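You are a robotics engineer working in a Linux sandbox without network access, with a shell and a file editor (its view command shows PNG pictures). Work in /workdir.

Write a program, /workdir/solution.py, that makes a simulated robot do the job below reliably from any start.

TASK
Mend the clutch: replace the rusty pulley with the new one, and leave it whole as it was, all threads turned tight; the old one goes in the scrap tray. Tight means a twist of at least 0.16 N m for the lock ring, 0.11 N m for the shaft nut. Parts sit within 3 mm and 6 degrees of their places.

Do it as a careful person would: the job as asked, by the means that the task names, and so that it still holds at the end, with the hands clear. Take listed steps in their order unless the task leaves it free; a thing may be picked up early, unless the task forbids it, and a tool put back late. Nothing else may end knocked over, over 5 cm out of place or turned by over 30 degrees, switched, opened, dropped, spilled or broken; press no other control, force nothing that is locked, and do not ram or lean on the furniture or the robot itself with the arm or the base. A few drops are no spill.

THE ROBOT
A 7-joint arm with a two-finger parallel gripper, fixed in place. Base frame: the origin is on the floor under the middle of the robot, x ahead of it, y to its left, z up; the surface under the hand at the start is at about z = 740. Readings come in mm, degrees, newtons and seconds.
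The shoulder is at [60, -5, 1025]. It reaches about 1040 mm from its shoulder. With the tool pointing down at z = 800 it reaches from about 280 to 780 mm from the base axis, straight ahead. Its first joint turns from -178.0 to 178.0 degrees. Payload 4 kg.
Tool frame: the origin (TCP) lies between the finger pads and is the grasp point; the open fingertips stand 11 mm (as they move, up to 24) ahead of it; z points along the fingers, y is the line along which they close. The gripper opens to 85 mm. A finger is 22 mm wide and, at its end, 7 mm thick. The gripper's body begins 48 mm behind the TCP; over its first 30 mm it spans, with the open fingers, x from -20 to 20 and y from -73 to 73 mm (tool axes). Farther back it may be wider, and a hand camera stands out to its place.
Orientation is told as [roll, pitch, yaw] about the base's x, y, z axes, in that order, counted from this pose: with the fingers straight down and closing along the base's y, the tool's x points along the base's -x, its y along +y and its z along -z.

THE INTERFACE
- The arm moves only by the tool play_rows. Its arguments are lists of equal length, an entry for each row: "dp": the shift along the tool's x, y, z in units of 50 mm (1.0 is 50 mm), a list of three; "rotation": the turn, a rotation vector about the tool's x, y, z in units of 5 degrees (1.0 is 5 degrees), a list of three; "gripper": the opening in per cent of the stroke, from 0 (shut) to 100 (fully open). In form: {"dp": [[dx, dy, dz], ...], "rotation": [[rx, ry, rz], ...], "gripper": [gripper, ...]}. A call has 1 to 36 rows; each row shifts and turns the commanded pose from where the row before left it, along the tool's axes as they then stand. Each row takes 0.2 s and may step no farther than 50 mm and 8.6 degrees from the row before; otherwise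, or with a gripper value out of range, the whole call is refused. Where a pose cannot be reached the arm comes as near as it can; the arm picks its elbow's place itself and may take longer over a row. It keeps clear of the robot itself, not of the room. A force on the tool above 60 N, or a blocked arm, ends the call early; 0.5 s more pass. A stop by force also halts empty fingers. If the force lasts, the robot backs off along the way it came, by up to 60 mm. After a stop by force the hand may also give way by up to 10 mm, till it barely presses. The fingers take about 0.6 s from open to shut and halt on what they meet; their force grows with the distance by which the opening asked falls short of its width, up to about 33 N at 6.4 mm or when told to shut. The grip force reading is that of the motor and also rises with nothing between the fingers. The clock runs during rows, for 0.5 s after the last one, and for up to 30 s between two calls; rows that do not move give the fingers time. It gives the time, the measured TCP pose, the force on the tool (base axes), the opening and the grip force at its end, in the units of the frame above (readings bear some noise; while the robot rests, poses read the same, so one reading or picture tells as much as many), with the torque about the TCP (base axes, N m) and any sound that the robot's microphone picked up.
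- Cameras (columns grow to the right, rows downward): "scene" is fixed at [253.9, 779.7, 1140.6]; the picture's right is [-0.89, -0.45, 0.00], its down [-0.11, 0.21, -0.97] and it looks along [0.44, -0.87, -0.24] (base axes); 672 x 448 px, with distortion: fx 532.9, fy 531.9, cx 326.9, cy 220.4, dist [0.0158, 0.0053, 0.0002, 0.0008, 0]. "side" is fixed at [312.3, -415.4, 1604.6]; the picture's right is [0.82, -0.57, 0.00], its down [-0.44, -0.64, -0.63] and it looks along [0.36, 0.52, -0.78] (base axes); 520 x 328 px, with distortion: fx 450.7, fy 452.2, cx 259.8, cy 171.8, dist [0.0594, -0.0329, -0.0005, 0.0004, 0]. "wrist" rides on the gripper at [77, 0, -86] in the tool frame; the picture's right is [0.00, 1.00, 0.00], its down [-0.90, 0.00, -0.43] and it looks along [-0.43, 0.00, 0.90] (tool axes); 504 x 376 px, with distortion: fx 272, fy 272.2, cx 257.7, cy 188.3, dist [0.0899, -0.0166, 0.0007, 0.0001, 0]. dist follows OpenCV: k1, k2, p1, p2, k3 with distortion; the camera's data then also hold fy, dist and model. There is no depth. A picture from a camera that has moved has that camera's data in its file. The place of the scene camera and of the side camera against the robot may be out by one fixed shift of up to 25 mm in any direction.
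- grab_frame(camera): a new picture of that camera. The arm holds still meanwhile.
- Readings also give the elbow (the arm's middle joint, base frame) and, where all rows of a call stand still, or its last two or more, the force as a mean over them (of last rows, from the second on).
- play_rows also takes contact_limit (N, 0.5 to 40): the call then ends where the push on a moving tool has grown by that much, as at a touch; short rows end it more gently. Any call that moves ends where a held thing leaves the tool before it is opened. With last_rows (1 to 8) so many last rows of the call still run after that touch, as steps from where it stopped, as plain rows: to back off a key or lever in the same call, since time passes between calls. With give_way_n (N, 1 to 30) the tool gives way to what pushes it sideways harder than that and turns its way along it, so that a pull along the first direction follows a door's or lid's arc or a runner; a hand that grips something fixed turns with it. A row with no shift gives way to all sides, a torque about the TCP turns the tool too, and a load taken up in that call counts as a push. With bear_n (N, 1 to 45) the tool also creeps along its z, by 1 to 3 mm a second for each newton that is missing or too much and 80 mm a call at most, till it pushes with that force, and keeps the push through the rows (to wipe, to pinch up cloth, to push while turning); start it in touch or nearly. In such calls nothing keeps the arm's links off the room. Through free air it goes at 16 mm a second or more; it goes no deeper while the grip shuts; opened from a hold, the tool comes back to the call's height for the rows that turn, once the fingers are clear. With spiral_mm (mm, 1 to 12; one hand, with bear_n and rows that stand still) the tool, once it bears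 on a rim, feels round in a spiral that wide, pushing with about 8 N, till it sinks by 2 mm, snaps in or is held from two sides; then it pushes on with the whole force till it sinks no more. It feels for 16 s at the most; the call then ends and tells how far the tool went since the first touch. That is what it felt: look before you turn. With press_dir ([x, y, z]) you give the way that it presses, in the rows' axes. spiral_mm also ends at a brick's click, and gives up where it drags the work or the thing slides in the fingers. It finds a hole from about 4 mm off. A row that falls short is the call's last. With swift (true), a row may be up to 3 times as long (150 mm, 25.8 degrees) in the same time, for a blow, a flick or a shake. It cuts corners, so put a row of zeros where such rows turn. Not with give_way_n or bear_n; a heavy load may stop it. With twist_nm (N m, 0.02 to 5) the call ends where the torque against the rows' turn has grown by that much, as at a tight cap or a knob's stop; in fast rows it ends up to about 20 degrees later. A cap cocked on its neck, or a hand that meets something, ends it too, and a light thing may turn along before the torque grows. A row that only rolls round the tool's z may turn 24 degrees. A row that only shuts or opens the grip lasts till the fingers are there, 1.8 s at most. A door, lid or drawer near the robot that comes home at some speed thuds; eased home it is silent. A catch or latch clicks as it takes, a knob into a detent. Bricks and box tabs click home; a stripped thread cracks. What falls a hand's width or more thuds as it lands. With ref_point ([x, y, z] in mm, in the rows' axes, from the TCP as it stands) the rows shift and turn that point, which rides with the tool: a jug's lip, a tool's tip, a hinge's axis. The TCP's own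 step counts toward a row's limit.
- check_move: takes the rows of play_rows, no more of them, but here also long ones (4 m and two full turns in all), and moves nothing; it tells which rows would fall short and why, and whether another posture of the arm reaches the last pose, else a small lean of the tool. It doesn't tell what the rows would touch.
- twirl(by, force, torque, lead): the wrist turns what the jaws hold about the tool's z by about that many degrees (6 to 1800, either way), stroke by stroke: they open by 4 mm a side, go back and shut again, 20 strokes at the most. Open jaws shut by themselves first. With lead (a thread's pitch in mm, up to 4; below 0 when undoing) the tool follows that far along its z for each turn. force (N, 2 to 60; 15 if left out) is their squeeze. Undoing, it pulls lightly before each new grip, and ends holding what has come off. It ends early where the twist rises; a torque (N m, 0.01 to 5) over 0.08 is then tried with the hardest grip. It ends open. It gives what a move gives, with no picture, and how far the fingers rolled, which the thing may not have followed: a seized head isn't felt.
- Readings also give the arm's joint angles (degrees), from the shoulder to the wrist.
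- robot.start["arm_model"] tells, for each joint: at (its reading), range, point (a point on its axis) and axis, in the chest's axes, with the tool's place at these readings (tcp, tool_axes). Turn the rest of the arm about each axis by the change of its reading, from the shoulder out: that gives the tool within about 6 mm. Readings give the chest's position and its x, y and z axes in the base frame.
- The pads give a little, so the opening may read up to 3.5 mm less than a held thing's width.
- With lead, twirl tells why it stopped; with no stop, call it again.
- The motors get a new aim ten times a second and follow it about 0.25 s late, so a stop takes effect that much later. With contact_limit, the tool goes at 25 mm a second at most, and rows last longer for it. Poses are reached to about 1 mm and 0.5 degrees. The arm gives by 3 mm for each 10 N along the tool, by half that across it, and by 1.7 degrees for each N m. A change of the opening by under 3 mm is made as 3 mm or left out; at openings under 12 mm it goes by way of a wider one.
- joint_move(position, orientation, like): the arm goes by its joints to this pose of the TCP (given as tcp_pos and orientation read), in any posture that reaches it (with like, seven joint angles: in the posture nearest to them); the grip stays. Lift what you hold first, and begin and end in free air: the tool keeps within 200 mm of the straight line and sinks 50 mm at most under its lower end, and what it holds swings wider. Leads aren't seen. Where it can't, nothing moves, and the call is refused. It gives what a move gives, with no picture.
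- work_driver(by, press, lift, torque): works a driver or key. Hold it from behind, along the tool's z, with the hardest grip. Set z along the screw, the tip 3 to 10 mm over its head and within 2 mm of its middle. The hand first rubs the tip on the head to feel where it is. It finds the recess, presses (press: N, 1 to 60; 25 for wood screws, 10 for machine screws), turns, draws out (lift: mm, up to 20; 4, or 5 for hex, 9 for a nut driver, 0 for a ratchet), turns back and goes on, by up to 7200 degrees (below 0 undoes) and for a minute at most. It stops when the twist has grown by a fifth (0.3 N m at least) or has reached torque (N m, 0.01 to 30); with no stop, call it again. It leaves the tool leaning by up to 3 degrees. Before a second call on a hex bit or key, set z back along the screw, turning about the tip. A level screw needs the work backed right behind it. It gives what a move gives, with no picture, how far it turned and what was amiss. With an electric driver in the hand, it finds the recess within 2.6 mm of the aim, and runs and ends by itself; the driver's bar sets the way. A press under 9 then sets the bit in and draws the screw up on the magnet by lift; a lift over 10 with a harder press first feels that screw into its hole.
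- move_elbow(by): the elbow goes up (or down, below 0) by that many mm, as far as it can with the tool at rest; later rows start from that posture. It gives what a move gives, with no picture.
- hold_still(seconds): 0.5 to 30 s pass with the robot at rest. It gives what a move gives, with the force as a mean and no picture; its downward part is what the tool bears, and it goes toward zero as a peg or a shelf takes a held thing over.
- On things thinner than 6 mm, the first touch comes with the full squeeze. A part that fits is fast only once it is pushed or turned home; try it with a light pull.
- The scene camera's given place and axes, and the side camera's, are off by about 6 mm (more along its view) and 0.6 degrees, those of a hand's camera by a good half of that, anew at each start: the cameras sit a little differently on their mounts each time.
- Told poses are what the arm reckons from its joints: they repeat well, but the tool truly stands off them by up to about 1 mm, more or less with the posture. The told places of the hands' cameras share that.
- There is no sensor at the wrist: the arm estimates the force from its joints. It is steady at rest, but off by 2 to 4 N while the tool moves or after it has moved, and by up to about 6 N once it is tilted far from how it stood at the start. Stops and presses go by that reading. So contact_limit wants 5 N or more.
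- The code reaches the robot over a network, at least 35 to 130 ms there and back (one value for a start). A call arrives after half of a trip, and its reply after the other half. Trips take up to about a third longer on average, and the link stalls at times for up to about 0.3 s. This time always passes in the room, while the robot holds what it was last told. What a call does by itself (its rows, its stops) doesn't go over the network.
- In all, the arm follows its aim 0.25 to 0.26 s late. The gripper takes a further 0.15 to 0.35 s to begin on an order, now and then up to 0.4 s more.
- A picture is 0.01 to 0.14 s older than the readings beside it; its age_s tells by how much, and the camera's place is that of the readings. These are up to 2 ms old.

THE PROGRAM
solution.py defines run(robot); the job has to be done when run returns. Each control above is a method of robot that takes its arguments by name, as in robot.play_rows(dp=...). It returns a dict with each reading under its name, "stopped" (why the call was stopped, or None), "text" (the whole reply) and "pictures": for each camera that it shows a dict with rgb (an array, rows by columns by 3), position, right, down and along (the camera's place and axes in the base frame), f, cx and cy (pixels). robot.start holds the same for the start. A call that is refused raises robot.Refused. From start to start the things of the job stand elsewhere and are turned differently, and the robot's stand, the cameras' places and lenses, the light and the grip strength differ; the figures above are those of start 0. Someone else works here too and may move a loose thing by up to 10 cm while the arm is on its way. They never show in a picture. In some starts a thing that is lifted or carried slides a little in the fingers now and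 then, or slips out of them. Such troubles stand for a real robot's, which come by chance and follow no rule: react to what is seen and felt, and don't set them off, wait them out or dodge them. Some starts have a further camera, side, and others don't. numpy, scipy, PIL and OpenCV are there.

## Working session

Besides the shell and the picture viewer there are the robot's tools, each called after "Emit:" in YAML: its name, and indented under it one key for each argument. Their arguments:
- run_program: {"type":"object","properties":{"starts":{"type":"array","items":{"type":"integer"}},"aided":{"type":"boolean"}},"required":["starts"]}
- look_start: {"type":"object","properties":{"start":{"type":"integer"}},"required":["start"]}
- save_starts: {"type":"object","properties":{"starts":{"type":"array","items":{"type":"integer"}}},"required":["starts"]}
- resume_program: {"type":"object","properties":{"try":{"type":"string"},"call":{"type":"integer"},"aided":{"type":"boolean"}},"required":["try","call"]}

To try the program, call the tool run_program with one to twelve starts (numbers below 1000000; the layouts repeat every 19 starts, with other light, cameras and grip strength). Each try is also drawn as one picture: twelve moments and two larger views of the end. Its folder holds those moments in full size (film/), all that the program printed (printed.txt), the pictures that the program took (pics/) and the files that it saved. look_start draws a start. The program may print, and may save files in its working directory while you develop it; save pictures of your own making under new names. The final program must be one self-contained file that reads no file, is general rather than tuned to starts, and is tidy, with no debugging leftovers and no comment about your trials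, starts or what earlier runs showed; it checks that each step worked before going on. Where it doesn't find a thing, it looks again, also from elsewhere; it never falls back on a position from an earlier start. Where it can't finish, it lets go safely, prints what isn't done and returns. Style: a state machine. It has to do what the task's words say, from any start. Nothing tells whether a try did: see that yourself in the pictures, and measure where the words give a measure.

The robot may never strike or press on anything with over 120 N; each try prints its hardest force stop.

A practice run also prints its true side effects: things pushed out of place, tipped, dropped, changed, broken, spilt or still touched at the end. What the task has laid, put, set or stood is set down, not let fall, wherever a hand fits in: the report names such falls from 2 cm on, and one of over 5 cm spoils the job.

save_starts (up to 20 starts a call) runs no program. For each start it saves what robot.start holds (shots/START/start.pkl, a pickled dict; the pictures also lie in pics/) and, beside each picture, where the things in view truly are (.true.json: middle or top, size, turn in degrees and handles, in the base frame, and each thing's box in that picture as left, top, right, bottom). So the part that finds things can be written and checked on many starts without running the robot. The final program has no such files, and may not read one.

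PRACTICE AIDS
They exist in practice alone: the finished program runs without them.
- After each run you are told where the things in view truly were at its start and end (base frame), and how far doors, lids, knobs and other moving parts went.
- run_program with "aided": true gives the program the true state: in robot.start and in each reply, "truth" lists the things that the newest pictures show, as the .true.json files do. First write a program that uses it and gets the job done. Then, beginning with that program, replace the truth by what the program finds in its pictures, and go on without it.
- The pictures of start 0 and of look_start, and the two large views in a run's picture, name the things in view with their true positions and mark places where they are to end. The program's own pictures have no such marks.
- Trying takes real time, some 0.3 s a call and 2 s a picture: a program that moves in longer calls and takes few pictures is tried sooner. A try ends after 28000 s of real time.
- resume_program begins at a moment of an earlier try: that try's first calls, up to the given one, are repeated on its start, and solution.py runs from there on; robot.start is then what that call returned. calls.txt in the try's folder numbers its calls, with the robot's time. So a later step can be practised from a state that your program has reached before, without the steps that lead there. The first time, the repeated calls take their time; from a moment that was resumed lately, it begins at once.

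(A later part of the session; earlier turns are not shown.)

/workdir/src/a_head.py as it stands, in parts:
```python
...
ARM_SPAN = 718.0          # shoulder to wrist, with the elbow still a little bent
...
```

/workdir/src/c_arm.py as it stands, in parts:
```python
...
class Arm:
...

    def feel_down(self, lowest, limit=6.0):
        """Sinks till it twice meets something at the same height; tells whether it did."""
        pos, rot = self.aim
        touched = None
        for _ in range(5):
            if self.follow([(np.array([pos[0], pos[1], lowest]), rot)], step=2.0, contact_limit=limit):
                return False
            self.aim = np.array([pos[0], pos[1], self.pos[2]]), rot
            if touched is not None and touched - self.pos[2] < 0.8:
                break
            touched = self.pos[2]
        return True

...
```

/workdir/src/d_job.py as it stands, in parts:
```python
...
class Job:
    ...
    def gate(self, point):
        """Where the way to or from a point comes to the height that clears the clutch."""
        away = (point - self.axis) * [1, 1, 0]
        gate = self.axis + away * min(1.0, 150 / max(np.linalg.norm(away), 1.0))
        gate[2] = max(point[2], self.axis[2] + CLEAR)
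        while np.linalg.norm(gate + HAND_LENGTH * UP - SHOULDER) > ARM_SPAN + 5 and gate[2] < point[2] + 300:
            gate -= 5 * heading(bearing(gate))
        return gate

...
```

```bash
    def is_open_ground(self, places):
        away = places - self.axis
        return (np.hypot(away[..., 0], away[..., 1]) > 85) & (away[..., 0] < 150)

    def search(self, part):
        """Looks for a loose part round its last place, from several sides."""
        for offset in ([0, 0, 0], [0, 130, 0], [0, -130, 0], [-110, 0, 0], [110, 0, 0]):
            middle = part.place + offset
            middle[0] = np.clip(middle[0], 400, self.axis[0] + 20)
            picture = self.overview(middle, 270)
            place, score = find_round(picture, part.looks, middle, 190, allowed=self.is_open_ground)
            #D print("   search", part.name, place, round(score, 2))
            if score > 0.7 * part.looks.least_score:
                part.place = place
                return
        raise Setback(f"the {part.name} is nowhere to be seen")

    def grip_pose(self, part, place):
        """The pose of the hand that holds a part at a place on the table."""
        if part.aside:
            yaw = bearing(place) + 270
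        else:
            yaw = next(yaw for yaw in part.yaw + np.array([0, 60, -60, 120, -120])
                       if apart(place - 85 * heading(yaw), self.axis) > 115)
        rot = upright(yaw)
        foot = place - rot @ [0, part.aside + part.width / 2, 0]
        swing = lean_to_reach(foot + rot @ [0, part.width / 2, -part.depth - HOVER])
        return foot + swing @ rot @ [0, part.width / 2, -part.depth], swing @ rot

    def see(self, part, within):
        """Where the camera, from close by, puts a loose part; None if it is not there."""
        place, score = find_round(self.arm.look(), part.looks, part.place, within, allowed=self.is_open_ground)
        #D print("   see", part.name, place, round(score, 2))
        return place if score > part.looks.least_score else None

    def hover(self, part):
        """Comes over a loose part and follows it till it lies still."""
        for _ in range(8):
            pos, rot = self.grip_pose(part, part.place)
            self.travel(pos + HOVER * UP, rot, part.width + 16)
            place = self.see(part, 45)
            if place is None:
                self.search(part)
                continue
            place -= (rot @ part.error) * [1, 1, 0]
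            moved, part.place = apart(place, part.place), place
            if moved < 2.5:
                return
        raise Setback(f"the {part.name} is not found lying still")

    def pick(self, part):
        arm = self.arm
        for _ in range(5):
            self.hover(part)
            pos, rot = self.grip_pose(part, part.place)
            toe = (rot @ [0, -arm.width / 2, tip_ahead(arm.width)])[2]
            landing = part.place[2] + part.shelf - toe
            arm.move((np.array([pos[0], pos[1], landing + part.height - part.shelf + 5]), rot), step=10)
            arm.feel_down(landing - 14)
            error = arm.pos[2] - landing
            #D print("   landing error", round(error, 1))
            if TABLE_TOP - 4 < part.place[2] + error - self.axis[2] < TRAY_FLOOR + 7:
                part.place = part.place + error * UP
            if abs(error) < 3:
                arm.move((pos + error * UP, rot), step=5)
                self.take(part)
                if self.held:
                    arm.shift(15 * UP, step=4)
                    arm.shift((HOVER - 15) * UP, step=10)
                    self.check_held()
                    return
            arm.move((pos + HOVER * UP, rot), opening=part.width + 16)
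        raise Setback(f"the {part.name} could not be gripped")

    def take(self, part):
        self.arm.grip(0)
        self.held = part if abs(self.arm.width - part.width) < 3 else None
        #D print("   take", part.name, self.arm.pos, self.arm.width, self.arm.reply["gripper_force"])

    def let_go(self, by=12):
        self.arm.grip(self.held.width + by)
        self.held = None

    def lay(self, part, place):
        """Sets the held part down, and sees where it lies."""
        arm = self.arm
        part.yaw = 180.0
        pos, rot = self.grip_pose(part, place)
        self.travel(pos + HOVER * UP, rot)
        arm.move((pos + 14 * UP, rot), step=10)
        landed = arm.feel_down(pos[2] - 10)
        self.check_held()
        #D print("   lay error", round(arm.pos[2] - pos[2], 1))
        if not landed or arm.pos[2] > pos[2] + 13:
            raise Setback(f"the {part.name} finds no footing")
        part.place, part.yaw = place + (arm.pos - pos) * [1, 1, 0], yaw_of(rot)
        self.let_go()
        arm.move((pos + HOVER * UP, rot), step=10)
        seen = self.see(part, 12)
        if seen is not None and apart(seen, part.place) < 2.5:
            part.error = rot.T @ (seen - part.place)
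        elif seen is not None:
            part.place = seen

    def has_slid(self, part):
        """Whether the held part no longer sits in the hand as it was taken."""
        expected = self.arm.pos + self.arm.rot @ [0, part.aside, part.depth]
        place, score = find_round(self.arm.look(), part.looks, expected, 10)
        #D print("   in hand", part.name, self.arm.rot.T @ (place - expected), round(score, 2))
        return score < 0.7 * part.looks.least_score or apart(place, expected) > 4

    # ---- parts on the clutch

    def on_axis(self, height, yaw=180.0):
        return self.axis + height * UP, upright(yaw)

    def recentre(self, part):
        """Looks at the uppermost part on the clutch, and follows the axis if it has moved."""
        for _ in range(4):
            self.travel(*self.on_axis(part.seat + part.height + 60), STROKE)
            place, score = find_round(self.arm.look(), part.looks, self.axis + part.seat * UP, 110)
            #D print("   recentre", part.name, place, round(score, 2))
            if score < part.looks.least_score:
                return False
            moved = apart(place, self.axis)
            if moved > 1:
                self.axis = place - part.seat * UP
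            if moved < 4:
                return True
        return False

    def top_height(self, height, opening, aside=np.zeros(3)):
        """Feels with the fingertips for a top that should stand at a height; tells where it does."""
        arm = self.arm
        pos, rot = self.on_axis(height + tip_ahead(opening))
        self.travel(pos + aside + 45 * UP, rot, opening)
        arm.move((pos + aside + 12 * UP, rot), step=10)
        arm.feel_down(pos[2] - 16)
        found = arm.pos[2] - tip_ahead(opening) - self.axis[2]
        arm.shift(20 * UP, step=10)
        #D print("   top", height, round(found, 1))
        return found

    def surround(self, part, lift=0.0, yaw=180.0):
        """Brings the open fingers to either side of a part on the clutch."""
        pos, rot = self.on_axis(part.seat + part.depth + lift, yaw)
        self.travel(pos + 32 * UP, rot, part.width + 16)
        self.arm.move((pos + 14 * UP, rot), step=10)
        if self.arm.feel_down(pos[2]) and self.arm.pos[2] > pos[2] + 2.5:
            raise Setback(f"the fingers do not get round the {part.name}")

    def is_fast(self):
        """Tries what the jaws hold with a light pull."""
        arm = self.arm
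        before = arm.aim
        start = arm.pos[2]
        pulled = arm.follow([(np.array([*before[0][:2], start + 8]), before[1])], step=2, rest=1)
        fast = pulled and arm.pos[2] < start + 3.5
        #D print("   pull", round(arm.pos[2] - start, 1), arm.reply["force"])
        if fast:
            arm.follow([before], step=3)
        return fast

    def face_flats(self):
        """Turns the hand till its jaws shut on two flats of the nut."""
        arm = self.arm
        for _ in range(5):
            arm.grip(0)
            if arm.width < self.nut.width + 0.8:
                return
            arm.grip(self.nut.width + 10)
            arm.roll(-13)

    def unscrew(self, part):
        arm = self.arm
        self.surround(part)
        if part is self.nut:
            self.face_flats()
        yaw, turns = arm.yaw, 0.0
        while turns < part.turns + 4:
            turns += max(arm.twirl(by=-720, force=20, lead=-part.pitch), 180) / 360
            if "come off" in arm.stopped or turns > part.turns + 1.5:
                self.take(part)
                if self.held and not self.is_fast():
                    self.draw_off(part)
                    return
                self.held = None
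            arm.grip(part.width + 10)
            arm.move(self.on_axis(part.seat + part.depth + min(turns, part.turns) * part.pitch, yaw))
        raise Setback(f"the {part.name} does not come off")

    def draw_off(self, part):
        arm = self.arm
        if arm.feel_down(self.axis[2] + SHAFT_TIP + part.depth + 10, limit=14):
            raise Setback(f"the {part.name} hangs on the shaft")
        self.travel(*self.on_axis(CLEAR))

    def bring(self, part, height, opening=None):
        """Fetches a loose part and holds it over the axis; one that has slid is taken anew."""
        for _ in range(3):
            self.pick(part)
            self.travel(*self.on_axis(height, yaw_of(self.arm.rot) - part.yaw + 180))
            if not self.has_slid(part):
                return
            self.lay(part, self.spots[part])
        raise Setback(f"the {part.name} keeps sliding in the fingers")

    def start_thread(self, part):
        arm = self.arm
        self.bring(part, SHAFT_TIP + part.depth + 14)
        pos, rot = self.on_axis(part.seat + part.turns * part.pitch + part.depth)
        arm.move((pos + 10 * UP, rot), step=8)
        for attempt in range(3):
            arm.feel_down(pos[2] - 8)
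            #D print("   thread met", arm.pos - pos)
            if attempt or arm.pos[2] > pos[2] + 2.5:
                arm.feel_in(6, 3)
            arm.shift(-3 * UP, step=1.5)
            arm.roll(120)
            self.check_held()
            if self.is_fast():
                self.let_go(10)
                part.place = None
                return
            arm.move((pos + 8 * UP, rot))
        raise Setback(f"the {part.name} does not take its thread")

    def run_down(self, part):
        """Turns a started part down to its seat and tightens it."""
        arm = self.arm
        left = part.turns - 0.33
        for _ in range(3):
            self.surround(part, max(left, 0) * part.pitch)
            if part is self.nut:
                self.face_flats()
                arm.grip(part.width + 10)
            yaw = arm.yaw
            for _ in range(5):
                left -= arm.twirl(by=720, force=20, lead=part.pitch, torque=1.3 * part.tight) / 360
                if "twist" in arm.stopped:
                    break
                arm.grip(part.width + 10)
                arm.move(self.on_axis(part.seat + part.depth + max(left, 0) * part.pitch, yaw))
            twist = self.tighten(part)
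            arm.move(self.on_axis(part.seat + part.depth + 30), opening=part.width + 10, step=10)
            top = part.seat + part.height
            left = (self.top_height(top, max(part.width - 12, 10.4)) - top) / part.pitch
            if twist >= 1.4 * part.tight and left * part.pitch < 1.2:
                print(f"The {part.name} is down and holds a twist of {twist:.2f} N m.")
                return
        raise Setback(f"the {part.name} does not get tight")

    def tighten(self, part):
        """Turns on in small steps; gives the most twist that the thread held at rest."""
        arm = self.arm
        most = 0.0
        for _ in range(7):
            arm.grip(0)
            arm.roll(5 if part is self.nut else 8, swing=2, rest=2)
            loaded = arm.reply["ft_torque"][2]
            #D w = arm.width
            arm.grip(part.width + 10)
            most = max(most, loaded - arm.reply["ft_torque"][2])
            #D print("   twist", round(loaded - arm.reply["ft_torque"][2], 2), round(arm.yaw, 1), w, D.truth(part.name))
            if most >= 1.9 * part.tight:
                break
        return most

    # ---- the pulleys

    def perch(self, away=0.0, height=PERCH_HEIGHT, tilt=PERCH_TILT):
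        """Place and axes of a pulley over the nose that leans away from the hand's side."""
        return self.axis + away * heading(self.side) + height * UP, lean(self.side, -tilt)

    def by_wall(self, part, place, frame):
        """The pose of the hand that holds a pulley by its far wall, one finger in its bore."""
        rot = frame @ upright(self.side + 90)
        return place - rot @ [0, part.aside, part.depth], rot

    def find_perched(self, part):
        """Where the pulley is if it rests askew on the nose, else None."""
        place, frame = self.perch()
        pos, rot = self.by_wall(part, place, frame)
        self.travel(pos - 50 * rot[:, 2], rot, part.width + 10)
        picture = self.arm.look()
        found, score = find_round(picture, part.looks, place, 6, frame)
        _, seated = find_round(picture, part.looks, self.axis, 6)
        #D print("   perched", part.name, frame.T @ (found - place), round(score, 2), round(seated, 2))
        return found if score > max(part.looks.least_score, seated) else None

    def hook_from(self, **stance):
        hook = Hook(self.arm, self.axis, side=self.side, **stance)
        self.travel(*self.on_axis(CLEAR + 10, self.side + 90))
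        self.arm.unwind(self.axis - 110 * heading(self.side) + (CLEAR + 20) * UP, upright(self.side + 90))
        self.arm.move(hook.pose(**hook.stance), opening=stance["gap"])
        return hook

    def back_out(self, hook):
        """Takes the open hand away from the side of the clutch and sets it upright."""
        out, up = hook.tip
        hook.to(5, out=out + 25 * cos(hook.stance["slope"]), up=up + 25 * sin(hook.stance["slope"]))
        hook.to(8, out=70, up=CLEAR - 20, slope=55)
        self.arm.move((self.axis - 70 * heading(self.side) + (CLEAR + 10) * UP, upright(self.side + 90)))

    def jack_up(self, hook):
        """Works the old pulley up: one fingertip under its rim, the other pad on the shaft's end."""
        arm, slope = self.arm, hook.stance["slope"]
        hook.to(6, 2, up=12)
        hook.to(6, 1, out=50, up=-4.5)
        hook.to(5, 1, out=44.5)
        hook.to(8, out=43, up=0.5)
        hook.to(4, 2, grip=78, gap=78)
        hook.to(2, 3, grip=69, gap=77)
        first = arm.width
        for stroke in range(9):
            gap = arm.width
            rise = (first - gap) / cos(slope)
            if not 58 < gap < 82:
                break
            if rise > 11.5:
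                return
            bite = min(3 + rise / 2, 8)
            hook.to(10 if stroke else 5, grip=gap - 8, gap=gap - 0.5, side=self.side + (15 if stroke % 2 else -15),
                    out=46 - bite * cos(slope), up=1.5 + rise - bite * sin(slope))
        raise Setback("the rusty pulley does not rise")

    def pinch_raised(self, hook):
        """Swings the hand level without letting the pulley down, and shuts it on the rim."""
        arm = self.arm
        out, up = hook.tip
        edge = up + (RIM - out) * math.tan(math.radians(hook.stance["slope"]))

        def toe(slope):
            return edge - 5.7 * math.tan(math.radians(slope))

        hook.to(5, side=self.side, out=39, up=toe(hook.stance["slope"]) + 2, gap=arm.width)
        for slope in (52, 46, 40, 34, 28):
            span = 46 * sin(slope) + (SHAFT_TIP - toe(slope)) * cos(slope)
            grip = min(span, arm.width + 1) - 4
            hook.to(3, grip=grip, gap=span if slope > 37 else grip, slope=slope, out=38, up=toe(slope) + 2.5)
        for slope in (18, 9, 0):
            hook.to(4, slope=slope, out=hook.tip[0] - 5, up=toe(slope) + 2)
        hook.to(6, 1, out=hook.tip[0] - 7)
        for gap in (55, 42, 31):
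            hook.to(4, 1, grip="gap", gap=gap, out=hook.tip[0] - 4)
        hook.to(2, 3, grip=0, gap=THICK)
        if abs(arm.width - THICK) > 2.5 or hook.tip[0] > RIM - 3:
            raise Setback("the rusty pulley is not caught by its rim")

    # ---- the states: each does one step and names the next

    def survey(self):
        arm = self.arm
        for x, y in ((610, 30), (610, 230), (610, -170), (480, 30), (480, 280), (480, -220)):
            arm.unwind(np.array([x, y, TABLE + 370]), lean(0, 12) @ upright(180))
            guess = np.array([x + 50, y, TABLE - TABLE_TOP + self.plate.seat])
            place, score = find_round(arm.look(), PLATE_LOOKS, guess, 260)
            #D print("   survey", place, round(score, 2))
            if score > PLATE_LOOKS.least_score:
                self.axis = place - self.plate.seat * UP
                break
        else:
            raise Setback("the clutch is nowhere to be seen")
        board = self.axis + BOARD_TOP * UP
        picture = self.overview(board, 360)
        self.tray = find_tray(picture, self.axis + TRAY_FLOOR * UP, 330)
        self.new.place, score = find_round(picture, NEW_LOOKS, board, 360, allowed=self.is_open_ground)
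        #D print("   tray", self.tray, "new", self.new.place, round(score, 2))
        if score < NEW_LOOKS.least_score:
            self.new.place = board
            self.search(self.new)
        front = self.axis + [-250, 0, TABLE_TOP]
        picture = self.overview(front, 330)
        spots = [front + [0, y, 0] for y in (0, 125, -125, 250, -250)]
        spots.sort(key=lambda spot: not is_bare(picture, spot, 58))
        #D print("   bare", [is_bare(picture, s, 58) for s in spots])
        self.spots = {self.nut: spots[0], self.ring: spots[1], self.plate: spots[2],
                      self.new: spots[3], self.rusty: spots[3]}
        return self.measure

    def measure(self):
        """Finds the axis by touch, and learns from it how the hand's camera sits."""
        arm, plate = self.arm, self.plate
        arm.camera_shift = np.zeros(3)
        for _ in range(3):
            self.travel(*self.on_axis(SHAFT_TIP + 55), STROKE)
            picture = arm.look()
            place, _ = find_round(picture, PLATE_LOOKS, self.axis + plate.seat * UP, 110)
            moved, self.axis = apart(place, self.axis), place - plate.seat * UP
            if moved < 5:
                break
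        seen, score = find_in_depth(picture, PLATE_LOOKS, place, 4, 18)
        #D print("   plate", place, seen, round(score, 2))
        if score < 2 * PLATE_LOOKS.least_score or moved >= 5:
            raise Setback("the clutch is not seen from close by")
        view = arm.rot
        top = self.top_height(plate.seat + plate.shelf, 46)
        if abs(top - plate.seat - plate.shelf) > 8:
            raise Setback("the drive plate is not felt where it was seen")
        self.axis[2] += top - plate.seat - plate.shelf
        for yaw in (180, 270, 180):
            arm.move(self.on_axis(plate.seat + plate.depth + 1, yaw), opening=46, step=10)
            arm.grip(0)
            if abs(arm.width - plate.width) > 2:
                raise Setback("the hub is not felt where it was seen")
            across = arm.rot[:, 1] * [1, 1, 0]
            self.axis = self.axis + across * ((arm.pos - self.axis) @ across)
            #D print("   hub", self.axis, arm.width, arm.reply["force"], arm.reply["gripper_force"])
            arm.grip(46)
        arm.camera_shift = view.T @ (self.axis + plate.seat * UP - seen)
        #D print("   camera", arm.camera_shift)
        return self.remove_nut

    def remove_nut(self):
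        self.unscrew(self.nut)
        self.lay(self.nut, self.spots[self.nut])
        return self.remove_plate

    def remove_plate(self):
        self.recentre(self.plate)
        self.surround(self.plate)
        self.take(self.plate)
        if not self.held:
            raise Setback("the hub of the drive plate is not gripped")
        self.draw_off(self.plate)
        self.lay(self.plate, self.spots[self.plate])
        return self.remove_ring

    def remove_ring(self):
        self.recentre(self.ring)
        self.unscrew(self.ring)
        self.lay(self.ring, self.spots[self.ring])
        return self.loosen_pulley

    def loosen_pulley(self):
        """The pulley is too wide for the jaws: it is jacked up and left askew on the nose."""
        self.recentre(self.rusty)
        hook = self.hook_from(out=52, up=67, slope=58, gap=STROKE)
        self.jack_up(hook)
        self.pinch_raised(hook)
        out, up = hook.tip
        bite = RIM - out
        hook.to(3, slope=-1.5, out=out - 0.5, up=up + 5)
        hook.to(10, slope=-2.5, up=PERCH_HEIGHT + 1.5)
        for away, height, tilt in ((-0.5, 31.5, 7), (-0.5, 31.5, 14), (0, 31, PERCH_TILT), (0, 29, PERCH_TILT)):
            hook.at_rim(4, away, height, tilt, bite)
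        hook.at_rim(3, 0, PERCH_HEIGHT, PERCH_TILT, bite, gap=40, grip="gap", rest=1)
        self.back_out(hook)
        return self.scrap_pulley

    def scrap_pulley(self):
        arm, rusty = self.arm, self.rusty
        for height in (300, 370):
            tray = find_tray(self.overview(self.tray, height), self.tray, 150)
            if tray is not None:
                break
        else:
            raise Setback("the scrap tray is nowhere to be seen")
        self.tray = tray
        place = self.find_perched(rusty)
        if place is None:
            raise Setback("the rusty pulley has not stayed up")
        pos, rot = self.by_wall(rusty, place, self.perch()[1])
        arm.move((pos - 22 * rot[:, 2], rot), step=10)
        if not arm.follow([(pos, rot)], step=2, contact_limit=7):
            raise Setback("the finger does not get into the bore")
        self.take(rusty)
        if not self.held:
            raise Setback("the wall of the rusty pulley is not gripped")
        way = ((0.5, 32, 18), (3.5, 34, 15), (4.5, 38, 9), (5.5, 45, 0), (6, 75, 0))
        arm.follow([self.by_wall(rusty, *self.perch(*pose)) for pose in way], step=2.5, swing=2)
        self.check_held()
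        #D self.has_slid(rusty)
        self.lay(rusty, self.tray + 5 * heading(bearing(self.tray)))
        return self.fetch_pulley

    def fetch_pulley(self):
        arm, new = self.arm, self.new
        self.pick(new)
        self.travel(*self.by_wall(new, *self.perch(6, 80, 0)))
        #D self.has_slid(new)
        way = ((5.5, 44, 0), (4.5, 37, 10), (3.5, 33, 16), (0, 30, PERCH_TILT), (0, 27, PERCH_TILT))
        arm.follow([self.by_wall(new, *self.perch(*pose)) for pose in way], step=2, swing=2, rest=1)
        #D print("   perch lag", arm.pos - arm.aim[0], arm.reply["force"])
        self.check_held()
        self.let_go(6)
        new.place = None
        arm.shift(-35 * arm.rot[:, 2], step=5)
        return self.seat_pulley

    def seat_pulley(self):
        """Levels the pulley by its rim, and lets it down on the lower finger."""
        arm, new = self.arm, self.new
        if self.find_perched(new) is not None:
            hook = self.hook_from(out=60, up=92, slope=55, gap=50)
            hook.at_rim(10, 0.5, PERCH_HEIGHT, 21, -15, gap=50, rest=1)
            hook.at_rim(6, 0.5, PERCH_HEIGHT, 21, 9, gap=50, rest=1)
            hook.at_rim(4, 0.5, PERCH_HEIGHT, 21, 9, gap=32, grip="gap", rest=1)
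            hook.at_rim(1, 0.5, PERCH_HEIGHT, 21, 9, grip=0, rest=3)
            for away, height, tilt in ((-0.8, 31.5, 19), (-1.1, 31, 15), (-1.3, 30, 11), (-1.5, 29, 7),
                                       (0, 27.3, 3), (0, 25, 0), (0, 22, -1)):
                hook.at_rim(4, away, height, tilt, 9)
            hook.to(3, 2, grip="gap", gap=34, slope=0, up=23.5)
            hook.to(6, 1, out=44)
            hook.to(20, 1, up=4.7)
            hook.to(6, out=54)
            self.back_out(hook)
        self.recentre(new)
        if self.top_height(THICK, 44) > THICK + 1.5:
            raise Setback("the new pulley is not on its seat")
        return self.fit_ring

    def fit_ring(self):
        self.start_thread(self.ring)
        self.run_down(self.ring)
        return self.fit_plate

    def fit_plate(self):
        arm, plate = self.arm, self.plate
        self.bring(plate, SHAFT_TIP + plate.depth + 8)
        home = self.axis[2] + plate.seat + plate.depth
        for _ in range(4):
            arm.feel_down(home - 6)
            #D print("   plate at", arm.pos - self.axis, round(arm.pos[2] - home, 1))
            if arm.pos[2] < home + 2:
                break
            arm.feel_in(8, 3)
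        self.check_held()
        self.let_go(16)
        plate.place = None
        if self.top_height(plate.seat + plate.shelf, 46) > plate.seat + plate.shelf + 1.5:
            raise Setback("the drive plate is not on its seat")
        return self.fit_nut

    def fit_nut(self):
        self.recentre(self.plate)
        self.start_thread(self.nut)
        self.run_down(self.nut)
        return self.inspect

    def inspect(self):
        picture = self.overview(self.axis + BOARD_TOP * UP, 360)
        return None


def run(robot):
    #D robot = D.wrap(robot)
    job = Job(robot)
    state = job.survey
    #D state = D.resume(job) or state
    while state:
        #D D.state(job, state)
        try:
            state = state()
        except Setback as setback:
            print("Not done:", setback)
            #D D.state(job, state)
            return
    #D D.state(job, job.inspect)
    print("The clutch is mended.")
EOF
python3 - <<'EOF'
s=open('a_head.py').read()
s=s.replace('''def lean(direction''','''def yaw_of(rot):
    return math.degrees(math.atan2(-rot[1, 0], -rot[0, 0])) % 360


def lean(direction''',1)
open('a_head.py','w').write(s)
s=open('c_arm.py').read()
s=s.replace("return math.degrees(math.atan2(-self.rot[1, 0], -self.rot[0, 0])) % 360","return yaw_of(self.rot)")
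open('c_arm.py','w').write(s)
EOF
cat > debug.py <<'EOF'

import pickle, base64, json
np.set_printoptions(precision=1, suppress=True, linewidth=200)
class Proxy:
    def __init__(s, r): s.r = r; s.start = r.start; s.Refused = r.Refused
    def __getattr__(s, k):
        f = getattr(s.r, k)
        def g(**kw):
            rep = f(**kw); D.calls += 1; D.time = rep.get('time_s', D.time)
            for t in rep.get('truth') or []: D.T[t['name']] = t
            known = ('stopped','mean force','time_s','tcp_pos','orientation','force:','ft_torque','gripper_width','gripper_force','elbow','chest','joint angles','truth','joints allow','fingers rolled','strokes','picture','camera')
            if k != 'grab_frame':
                for l in rep['text'].split('\n'):
                    if l and not l.startswith(known): print('      >', D.calls, l[:200])
            return rep
        return g
class D:
    calls = 0; time = 0; T = {}; n = 0; SAVED = None; name = ''; HOOK = True
    @staticmethod
    def wrap(r):
        D.robot = Proxy(r); D.aided = 'truth' in r.start
        return D.robot
    @staticmethod
    def keep(P, arm):
        D.n += 1
        pickle.dump(dict(P, tcp=arm.pos, R=arm.rot, shift=arm.camera_shift, truth=list(D.T.values()), w=arm.width), open(f'p{D.calls:03d}_{D.name}.pkl', 'wb'))
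    @staticmethod
    def truth(*names, grab=True):
        if not D.aided: return ''
        if grab: D.robot.grab_frame(camera='scene')
        return ' | '.join(f"{n.split()[0][:5]} {[int(x) for x in t['centre']]} y{t['yaw']:.0f} t{t['tilt']}" for n, t in D.T.items() if (n in names if names else n.split()[-1] in ('pulley', 'plate', 'nut', 'ring', 'compressor', 'tray')))
    @staticmethod
    def hook(h):
        a = h.arm; s = h.stance; F = np.array(a.reply['force']); o, u = h.tip
        print(f"      h{D.calls} cmd {s['out']:.1f} {s['up']:.1f} sl {s['slope']:.1f} sd {s['side']:.0f} g {a.opening:.0f} | {o:.1f} {u:.1f} sl {-math.degrees(math.asin(a.rot[2,2])):.1f} P {-F @ heading(s['side']):.1f} Fz {F[2]:.1f} w {a.width} gf {a.reply['gripper_force']} |", D.truth('rusty pulley' if D.name.startswith('loosen') else 'new pulley') if D.HOOK else '')
    @staticmethod
    def state(job, st):
        D.name = st.__name__; t = D.truth()
        print(f"== {D.name} call {D.calls} t={D.time} axis {job.axis} {t}")
        parts = {k: {f: getattr(v, f) for f in ('place', 'yaw', 'error', 'depth')} for k, v in vars(job).items() if isinstance(v, Part)}
        key = {v: k for k, v in vars(job).items() if isinstance(v, Part)}
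        S = dict(name=D.name, calls=D.calls, parts=parts, spots={key[p]: v for p, v in job.spots.items()}, held=key.get(job.held), aim=job.arm.aim, opening=job.arm.opening, shift=job.arm.camera_shift,
                 rest={k: v for k, v in vars(job).items() if k not in parts and k not in ('arm', 'spots', 'held') and not callable(v) and k != 'setbacks'})
        pickle.dump(S, open(f's{D.calls:03d}_{D.name}.pkl', 'wb'))
    @staticmethod
    def resume(job):
        if not D.SAVED: return None
        S = pickle.loads(base64.b64decode(D.SAVED)); D.calls = S['calls']
        for k, v in S['parts'].items():
            for f, x in v.items(): setattr(getattr(job, k), f, x)
        for k, v in S['rest'].items(): setattr(job, k, v)
        job.spots = {getattr(job, k): v for k, v in S['spots'].items()}; job.held = getattr(job, S['held']) if S['held'] else None
        job.arm.aim = S['aim']; job.arm.opening = S['opening']; job.arm.camera_shift = S['shift']
        return getattr(job, S['name'])
EOF
cat > mk.py <<'EOF'
import sys, re, base64
src = ''.join(open(f'/workdir/src/{f}.py').read() for f in ('a_head', 'b_vision', 'c_arm', 'd_job'))
if 'final' in sys.argv:
    src = ''.join(l for l in src.splitlines(True) if not l.lstrip().startswith('#D '))
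else:
    src = re.sub(r'(?m)^(\s*)#D ', r'\1', src) + open('/workdir/src/debug.py').read()
    for a in sys.argv[1:]:
        if a.endswith('.pkl'): src += f"\nD.SAVED = {base64.b64encode(open(a,'rb').read())!r}\n"
        if a == 'nohook': src += "\nD.HOOK = False\n"
        if a.endswith('.py'): src += open(a).read()
open('/workdir/solution.py', 'w').write(src); compile(src, 's', 'exec')
EOF
python3 mk.py; python3 -m pyflakes ../solution.py 2>&1 | head; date
```

```text
python3.13: No module named pyflakes
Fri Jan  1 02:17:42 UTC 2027
```

```bash
cd /workdir/src; python3 - <<'EOF'
s=open('d_job.py').read()
s=s.replace(" > ARM_SPAN + 5 and gate[2] < point[2] + 300:"," > ARM_SPAN + 5:")
open('d_job.py','w').write(s)
s=open('c_arm.py').read()
s=s.replace("touched - self.pos[2] < 0.8","abs(touched - self.pos[2]) < 0.8").replace("def feel_down(self, lowest, limit=6.0):","def feel_to(self, height, limit=6.0):").replace("pos[1], lowest]","pos[1], height]").replace('"""Sinks till it twice meets something at the same height; tells whether it did."""','"""Sinks or rises to a height unless it twice meets something; tells whether it met anything."""')
open('c_arm.py','w').write(s)
s=open('d_job.py').read().replace('feel_down','feel_to'); open('d_job.py','w').write(s)
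EOF
python3 mk.py
```

```text
(no output)
```

Emit:
run_program:
  starts: [0,1,4,14]
  aided: true

```text
start 0: the program crashed; ended at 0 s after 1 calls; force stops 0; side effects: none; picture: runs/033_start0/film.png
truly, at the start (base frame, mm): new pulley middle [725.0, 283.0, 762.0], turned 34.0 degrees; drive plate middle [661.0, 30.0, 893.0], turned -90.0 degrees; shaft nut middle [661.0, 30.0, 911.0], turned -90.0 degrees; rusty pulley middle [661.0, 30.0, 866.0], turned -90.0 degrees; scrap tray top [681.0, -185.0, 753.0], turned -90.0 degrees
truly, at the end (base frame, mm): new pulley middle [725.0, 283.0, 762.0], turned 34.0 degrees; drive plate middle [661.0, 30.0, 893.0], turned -90.0 degrees; shaft nut middle [661.0, 30.0, 911.0], turned -90.0 degrees; rusty pulley middle [661.0, 30.0, 866.0], turned -90.0 degrees; scrap tray top [681.0, -185.0, 753.0], turned -90.0 degrees
Traceback (most recent call last):
  File "solution.py", line 993, in run
    D.state(job, state)
    ~~~~~~~^^^^^^^^^^^^
  File "solution.py", line 1039, in state
    D.name = st.__name__; t = D.truth()
                              ~~~~~~~^^
  File "solution.py", line 1032, in truth
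    return ' | '.join(f"{n.split()[0][:5]} {[int(x) for x in t['centre']]} y{t['yaw']:.0f} t{t['tilt']}" for n, t in D.T.items() if (n in names if names else n.split()[-1] in ('pulley', 'plate', 'nut', 'ring', 'compressor', 'tray')))
           ~~~~~~~~~~^^^^^^^^^^^^^^^^^^^^^^^^^^^^^^^^^^^^^^^^^^^^^^^^^^^^^^^^^^^^^^^^^^^^^^^^^^^^^^^^^^^^^^^^^^^^^^^^^^^^^^^^^^^^^^^^^^^^^^^^^^^^^^^^^^^^^^^^^^^^^^^^^^^^^^^^^^^^^^^^^^^^^^^^^^^^^^^^^^^^^^^^^^^^^^^^^^^^^^^^^^^^^^^^^^^^
  File "solution.py", line 1032, in <genexpr>
    return ' | '.join(f"{n.split()[0][:5]} {[int(x) for x in t['centre']]} y{t['yaw']:.0f} t{t['tilt']}" for n, t in D.T.items() if (n in names if names else n.split()[-1] in ('pulley', 'plate', 'nut', 'ring', 'compressor', 'tray')))
                                                             ~^^^^^^^^^^
KeyError: 'centre'

start 1: the program crashed; ended at 0 s after 1 calls; force stops 0; side effects: none; picture: runs/033_start1/film.png
truly, at the start (base frame, mm): new pulley middle [772.0, 136.0, 762.0], turned -21.0 degrees; drive plate middle [711.0, -20.0, 893.0], turned -90.0 degrees; shaft nut middle [711.0, -20.0, 911.0], turned -90.0 degrees; rusty pulley middle [711.0, -20.0, 866.0], turned -90.0 degrees; scrap tray top [731.0, -235.0, 753.0], turned -90.0 degrees
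truly, at the end (base frame, mm): new pulley middle [772.0, 136.0, 762.0], turned -21.0 degrees; drive plate middle [711.0, -20.0, 893.0], turned -90.0 degrees; shaft nut middle [711.0, -20.0, 911.0], turned -90.0 degrees; rusty pulley middle [711.0, -20.0, 866.0], turned -90.0 degrees; scrap tray top [731.0, -235.0, 753.0], turned -90.0 degrees
Traceback (most recent call last):
  File "solution.py", line 993, in run
    D.state(job, state)
    ~~~~~~~^^^^^^^^^^^^
  File "solution.py", line 1039, in state
    D.name = st.__name__; t = D.truth()
                              ~~~~~~~^^
  File "solution.py", line 1032, in truth
    return ' | '.join(f"{n.split()[0][:5]} {[int(x) for x in t['centre']]} y{t['yaw']:.0f} t{t['tilt']}" for n, t in D.T.items() if (n in names if names else n.split()[-1] in ('pulley', 'plate', 'nut', 'ring', 'compressor', 'tray')))
           ~~~~~~~~~~^^^^^^^^^^^^^^^^^^^^^^^^^^^^^^^^^^^^^^^^^^^^^^^^^^^^^^^^^^^^^^^^^^^^^^^^^^^^^^^^^^^^^^^^^^^^^^^^^^^^^^^^^^^^^^^^^^^^^^^^^^^^^^^^^^^^^^^^^^^^^^^^^^^^^^^^^^^^^^^^^^^^^^^^^^^^^^^^^^^^^^^^^^^^^^^^^^^^^^^^^^^^^^^^^^^^
  File "solution.py", line 1032, in <genexpr>
    return ' | '.join(f"{n.split()[0][:5]} {[int(x) for x in t['centre']]} y{t['yaw']:.0f} t{t['tilt']}" for n, t in D.T.items() if (n in names if names else n.split()[-1] in ('pulley', 'plate', 'nut', 'ring', 'compressor', 'tray')))
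                                                             ~^^^^^^^^^^
KeyError: 'centre'

start 4: the program crashed; ended at 0 s after 1 calls; force stops 0; side effects: none; picture: runs/033_start4/film.png
truly, at the start (base frame, mm): new pulley middle [660.0, 114.0, 762.0], turned 131.0 degrees; drive plate middle [611.0, -120.0, 893.0], turned -90.0 degrees; shaft nut middle [611.0, -120.0, 911.0], turned -90.0 degrees; rusty pulley middle [611.0, -120.0, 866.0], turned -90.0 degrees; scrap tray top [631.0, -335.0, 753.0], turned -90.0 degrees; small compressor middle [611.0, -120.0, 833.0], turned -90.0 degrees
truly, at the end (base frame, mm): new pulley middle [660.0, 114.0, 762.0], turned 131.0 degrees; drive plate middle [611.0, -120.0, 893.0], turned -90.0 degrees; shaft nut middle [611.0, -120.0, 911.0], turned -90.0 degrees; rusty pulley middle [611.0, -120.0, 866.0], turned -90.0 degrees; scrap tray top [631.0, -335.0, 753.0], turned -90.0 degrees; small compressor middle [611.0, -120.0, 833.0], turned -90.0 degrees
Traceback (most recent call last):
  File "solution.py", line 993, in run
    D.state(job, state)
    ~~~~~~~^^^^^^^^^^^^
  File "solution.py", line 1039, in state
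    D.name = st.__name__; t = D.truth()
                              ~~~~~~~^^
  File "solution.py", line 1032, in truth
    return ' | '.join(f"{n.split()[0][:5]} {[int(x) for x in t['centre']]} y{t['yaw']:.0f} t{t['tilt']}" for n, t in D.T.items() if (n in names if names else n.split()[-1] in ('pulley', 'plate', 'nut', 'ring', 'compressor', 'tray')))
           ~~~~~~~~~~^^^^^^^^^^^^^^^^^^^^^^^^^^^^^^^^^^^^^^^^^^^^^^^^^^^^^^^^^^^^^^^^^^^^^^^^^^^^^^^^^^^^^^^^^^^^^^^^^^^^^^^^^^^^^^^^^^^^^^^^^^^^^^^^^^^^^^^^^^^^^^^^^^^^^^^^^^^^^^^^^^^^^^^^^^^^^^^^^^^^^^^^^^^^^^^^^^^^^^^^^^^^^^^^^^^^
  File "solution.py", line 1032, in <genexpr>
    return ' | '.join(f"{n.split()[0][:5]} {[int(x) for x in t['centre']]} y{t['yaw']:.0f} t{t['tilt']}" for n, t in D.T.items() if (n in names if names else n.split()[-1] in ('pulley', 'plate', 'nut', 'ring', 'compressor', 'tray')))
                                                             ~^^^^^^^^^^
KeyError: 'centre'

start 14: the program crashed; ended at 0 s after 1 calls; force stops 0; side effects: none; picture: runs/033_start14/film.png
truly, at the start (base frame, mm): new pulley middle [739.0, 347.0, 762.0], turned -19.0 degrees; drive plate middle [661.0, 180.0, 893.0], turned -90.0 degrees; shaft nut middle [661.0, 180.0, 911.0], turned -90.0 degrees; rusty pulley middle [661.0, 180.0, 866.0], turned -90.0 degrees; scrap tray top [681.0, -35.0, 753.0], turned -90.0 degrees
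truly, at the end (base frame, mm): new pulley middle [739.0, 347.0, 762.0], turned -19.0 degrees; drive plate middle [661.0, 180.0, 893.0], turned -90.0 degrees; shaft nut middle [661.0, 180.0, 911.0], turned -90.0 degrees; rusty pulley middle [661.0, 180.0, 866.0], turned -90.0 degrees; scrap tray top [681.0, -35.0, 753.0], turned -90.0 degrees
Traceback (most recent call last):
  File "solution.py", line 993, in run
    D.state(job, state)
    ~~~~~~~^^^^^^^^^^^^
  File "solution.py", line 1039, in state
    D.name = st.__name__; t = D.truth()
                              ~~~~~~~^^
  File "solution.py", line 1032, in truth
    return ' | '.join(f"{n.split()[0][:5]} {[int(x) for x in t['centre']]} y{t['yaw']:.0f} t{t['tilt']}" for n, t in D.T.items() if (n in names if names else n.split()[-1] in ('pulley', 'plate', 'nut', 'ring', 'compressor', 'tray')))
           ~~~~~~~~~~^^^^^^^^^^^^^^^^^^^^^^^^^^^^^^^^^^^^^^^^^^^^^^^^^^^^^^^^^^^^^^^^^^^^^^^^^^^^^^^^^^^^^^^^^^^^^^^^^^^^^^^^^^^^^^^^^^^^^^^^^^^^^^^^^^^^^^^^^^^^^^^^^^^^^^^^^^^^^^^^^^^^^^^^^^^^^^^^^^^^^^^^^^^^^^^^^^^^^^^^^^^^^^^^^^^^
  File "solution.py", line 1032, in <genexpr>
    return ' | '.join(f"{n.split()[0][:5]} {[int(x) for x in t['centre']]} y{t['yaw']:.0f} t{t['tilt']}" for n, t in D.T.items() if (n in names if names else n.split()[-1] in ('pulley', 'plate', 'nut', 'ring', 'compressor', 'tray')))
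                                                             ~^^^^^^^^^^
KeyError: 'centre'
```

```bash
cd /workdir/src; python3 - <<'EOF'
s=open('debug.py').read()
s=s.replace("t['centre']]} y{t['yaw']:.0f} t{t['tilt']}\"","t.get('centre', t.get('top', []))]} y{t.get('yaw', 0):.0f} t{t.get('tilt')}\"")
s=s.replace("class Proxy:","""import builtins
def print(*a):
    with open('log.txt', 'a') as f: builtins.print(*a, file=f)
    if str(a[0]).startswith(('Not', 'The ', 'Set')): builtins.print(*a)
class Proxy:""")
open('debug.py','w').write(s)
EOF
python3 mk.py; python3 - <<'EOF'
import json,glob
print(open('/workdir/shots/0/pics/000_scene.true.json').read()[:1500].replace('\n','').replace('  ',''))
EOF
```

```text
{"time_s": 0.0, "things": [{"name": "new pulley", "centre": [725.0, 283.0, 762.0], "size": [96.0, 96.0, 26.0], "yaw": 34.0, "tilt": 0, "foot_top_z": [749.0, 775.0], "box": [137, 358, 212, 414]}, {"name": "drive plate", "centre": [661.0, 30.0, 893.0], "size": [95.0, 95.0, 27.0], "yaw": -90.0, "tilt": 0, "foot_top_z": [880.0, 907.0], "box": [277, 238, 335, 264]}, {"name": "shaft nut", "centre": [661.0, 30.0, 911.0], "size": [18.0, 18.0, 9.0], "yaw": -90.0, "tilt": 0, "foot_top_z": [907.0, 916.0], "box": [301, 233, 311, 242]}, {"name": "rusty pulley", "centre": [661.0, 30.0, 866.0], "size": [96.0, 96.0, 26.0], "yaw": -90.0, "tilt": 0, "foot_top_z": [853.0, 879.0], "box": [277, 256, 335, 281]}, {"name": "scrap tray", "top": [681.0, -185.0, 753.0], "size": [140.0, 140.0], "yaw": -90.0}]}
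```

Emit:
run_program:
  starts: [0,1,4,14]
  aided: true

```text
start 0: the program ran to its end; ended at 560 s after 172 calls; force stops 0; side effects: ac body is still touched; picture: runs/034_start0/film.png
truly, at the start (base frame, mm): new pulley middle [725.0, 283.0, 762.0], turned 34.0 degrees; drive plate middle [661.0, 30.0, 893.0], turned -90.0 degrees; shaft nut middle [661.0, 30.0, 911.0], turned -90.0 degrees; rusty pulley middle [661.0, 30.0, 866.0], turned -90.0 degrees; scrap tray top [681.0, -185.0, 753.0], turned -90.0 degrees
truly, at the end (base frame, mm): new pulley middle [725.0, 284.0, 762.0], turned 34.0 degrees; drive plate middle [416.0, -94.0, 753.0], turned -90.0 degrees; lock ring middle [416.0, 156.0, 744.0], turned -90.0 degrees; shaft nut middle [416.0, 31.0, 744.0], turned -90.0 degrees; rusty pulley middle [663.0, 35.0, 895.0], turned -82.0 degrees; scrap tray top [681.0, -185.0, 753.0], turned -90.0 degrees; small compressor middle [661.0, 31.0, 833.0], turned -90.0 degrees; clutch repair board middle [646.0, 30.0, 744.0], turned -90.0 degrees; clutch leaflet middle [911.0, 30.0, 873.0], turned -90.0 degrees; scrap tray middle [681.0, -185.0, 763.0], turned -90.0 degrees
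Not done: the finger does not get into the bore

start 1: the program ran to its end; ended at 541 s after 128 calls; force stops 0; side effects: ac body is still touched; ac worn is still touched; picture: runs/034_start1/film.png
truly, at the start (base frame, mm): new pulley middle [772.0, 136.0, 762.0], turned -21.0 degrees; drive plate middle [711.0, -20.0, 893.0], turned -90.0 degrees; shaft nut middle [711.0, -20.0, 911.0], turned -90.0 degrees; rusty pulley middle [711.0, -20.0, 866.0], turned -90.0 degrees; scrap tray top [731.0, -235.0, 753.0], turned -90.0 degrees
truly, at the end (base frame, mm): new pulley middle [772.0, 136.0, 762.0], turned -21.0 degrees; drive plate middle [466.0, -152.0, 753.0], turned -90.0 degrees; lock ring middle [464.0, 97.0, 744.0], turned -100.0 degrees; shaft nut middle [465.0, -28.0, 744.0], turned -90.0 degrees; rusty pulley middle [711.0, -20.0, 873.0], turned -98.0 degrees; scrap tray top [731.0, -235.0, 753.0], turned -90.0 degrees; small compressor middle [711.0, -20.0, 833.0], turned -90.0 degrees; clutch repair board middle [696.0, -20.0, 744.0], turned -90.0 degrees; scrap tray middle [731.0, -235.0, 763.0], turned -90.0 degrees; clutch leaflet middle [962.0, -22.0, 873.0], turned -91.0 degrees
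Not done: the rusty pulley does not rise

start 4: the program ran to its end; ended at 422 s after 79 calls; force stops 0; side effects: none; picture: runs/034_start4/film.png
truly, at the start (base frame, mm): new pulley middle [660.0, 114.0, 762.0], turned 131.0 degrees; drive plate middle [611.0, -120.0, 893.0], turned -90.0 degrees; shaft nut middle [611.0, -120.0, 911.0], turned -90.0 degrees; rusty pulley middle [611.0, -120.0, 866.0], turned -90.0 degrees; scrap tray top [631.0, -335.0, 753.0], turned -90.0 degrees; small compressor middle [611.0, -120.0, 833.0], turned -90.0 degrees
truly, at the end (base frame, mm): new pulley middle [660.0, 114.0, 762.0], turned 131.0 degrees; drive plate middle [362.0, -240.0, 753.0], turned -90.0 degrees; lock ring middle [611.0, -120.0, 887.0], turned -89.0 degrees; shaft nut middle [361.0, -115.0, 744.0], turned -90.0 degrees; rusty pulley middle [611.0, -120.0, 866.0], turned -90.0 degrees; scrap tray top [631.0, -335.0, 753.0], turned -90.0 degrees; small compressor middle [611.0, -120.0, 833.0], turned -90.0 degrees; clutch repair board middle [596.0, -120.0, 744.0], turned -90.0 degrees; clutch leaflet middle [867.0, -136.0, 873.0], turned -88.0 degrees; scrap tray middle [631.0, -335.0, 763.0], turned -90.0 degrees
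Not done: the hand does not get to its goal

start 14: the program ran to its end; ended at 255 s after 40 calls; force stops 0; side effects: none; picture: runs/034_start14/film.png
truly, at the start (base frame, mm): new pulley middle [739.0, 347.0, 762.0], turned -19.0 degrees; drive plate middle [661.0, 180.0, 893.0], turned -90.0 degrees; shaft nut middle [661.0, 180.0, 911.0], turned -90.0 degrees; rusty pulley middle [661.0, 180.0, 866.0], turned -90.0 degrees; scrap tray top [681.0, -35.0, 753.0], turned -90.0 degrees
truly, at the end (base frame, mm): new pulley middle [739.0, 347.0, 762.0], turned -19.0 degrees; drive plate middle [661.0, 180.0, 893.0], turned -90.0 degrees; shaft nut middle [661.0, 180.0, 919.0], turned -90.0 degrees; rusty pulley middle [661.0, 180.0, 866.0], turned -90.0 degrees; scrap tray top [681.0, -35.0, 753.0], turned -90.0 degrees; small compressor middle [661.0, 180.0, 833.0], turned -90.0 degrees; clutch repair board middle [646.0, 180.0, 744.0], turned -90.0 degrees; clutch leaflet middle [911.0, 180.0, 873.0], turned -90.0 degrees; scrap tray middle [681.0, -35.0, 763.0], turned -90.0 degrees
Not done: the hand does not get to its goal
```

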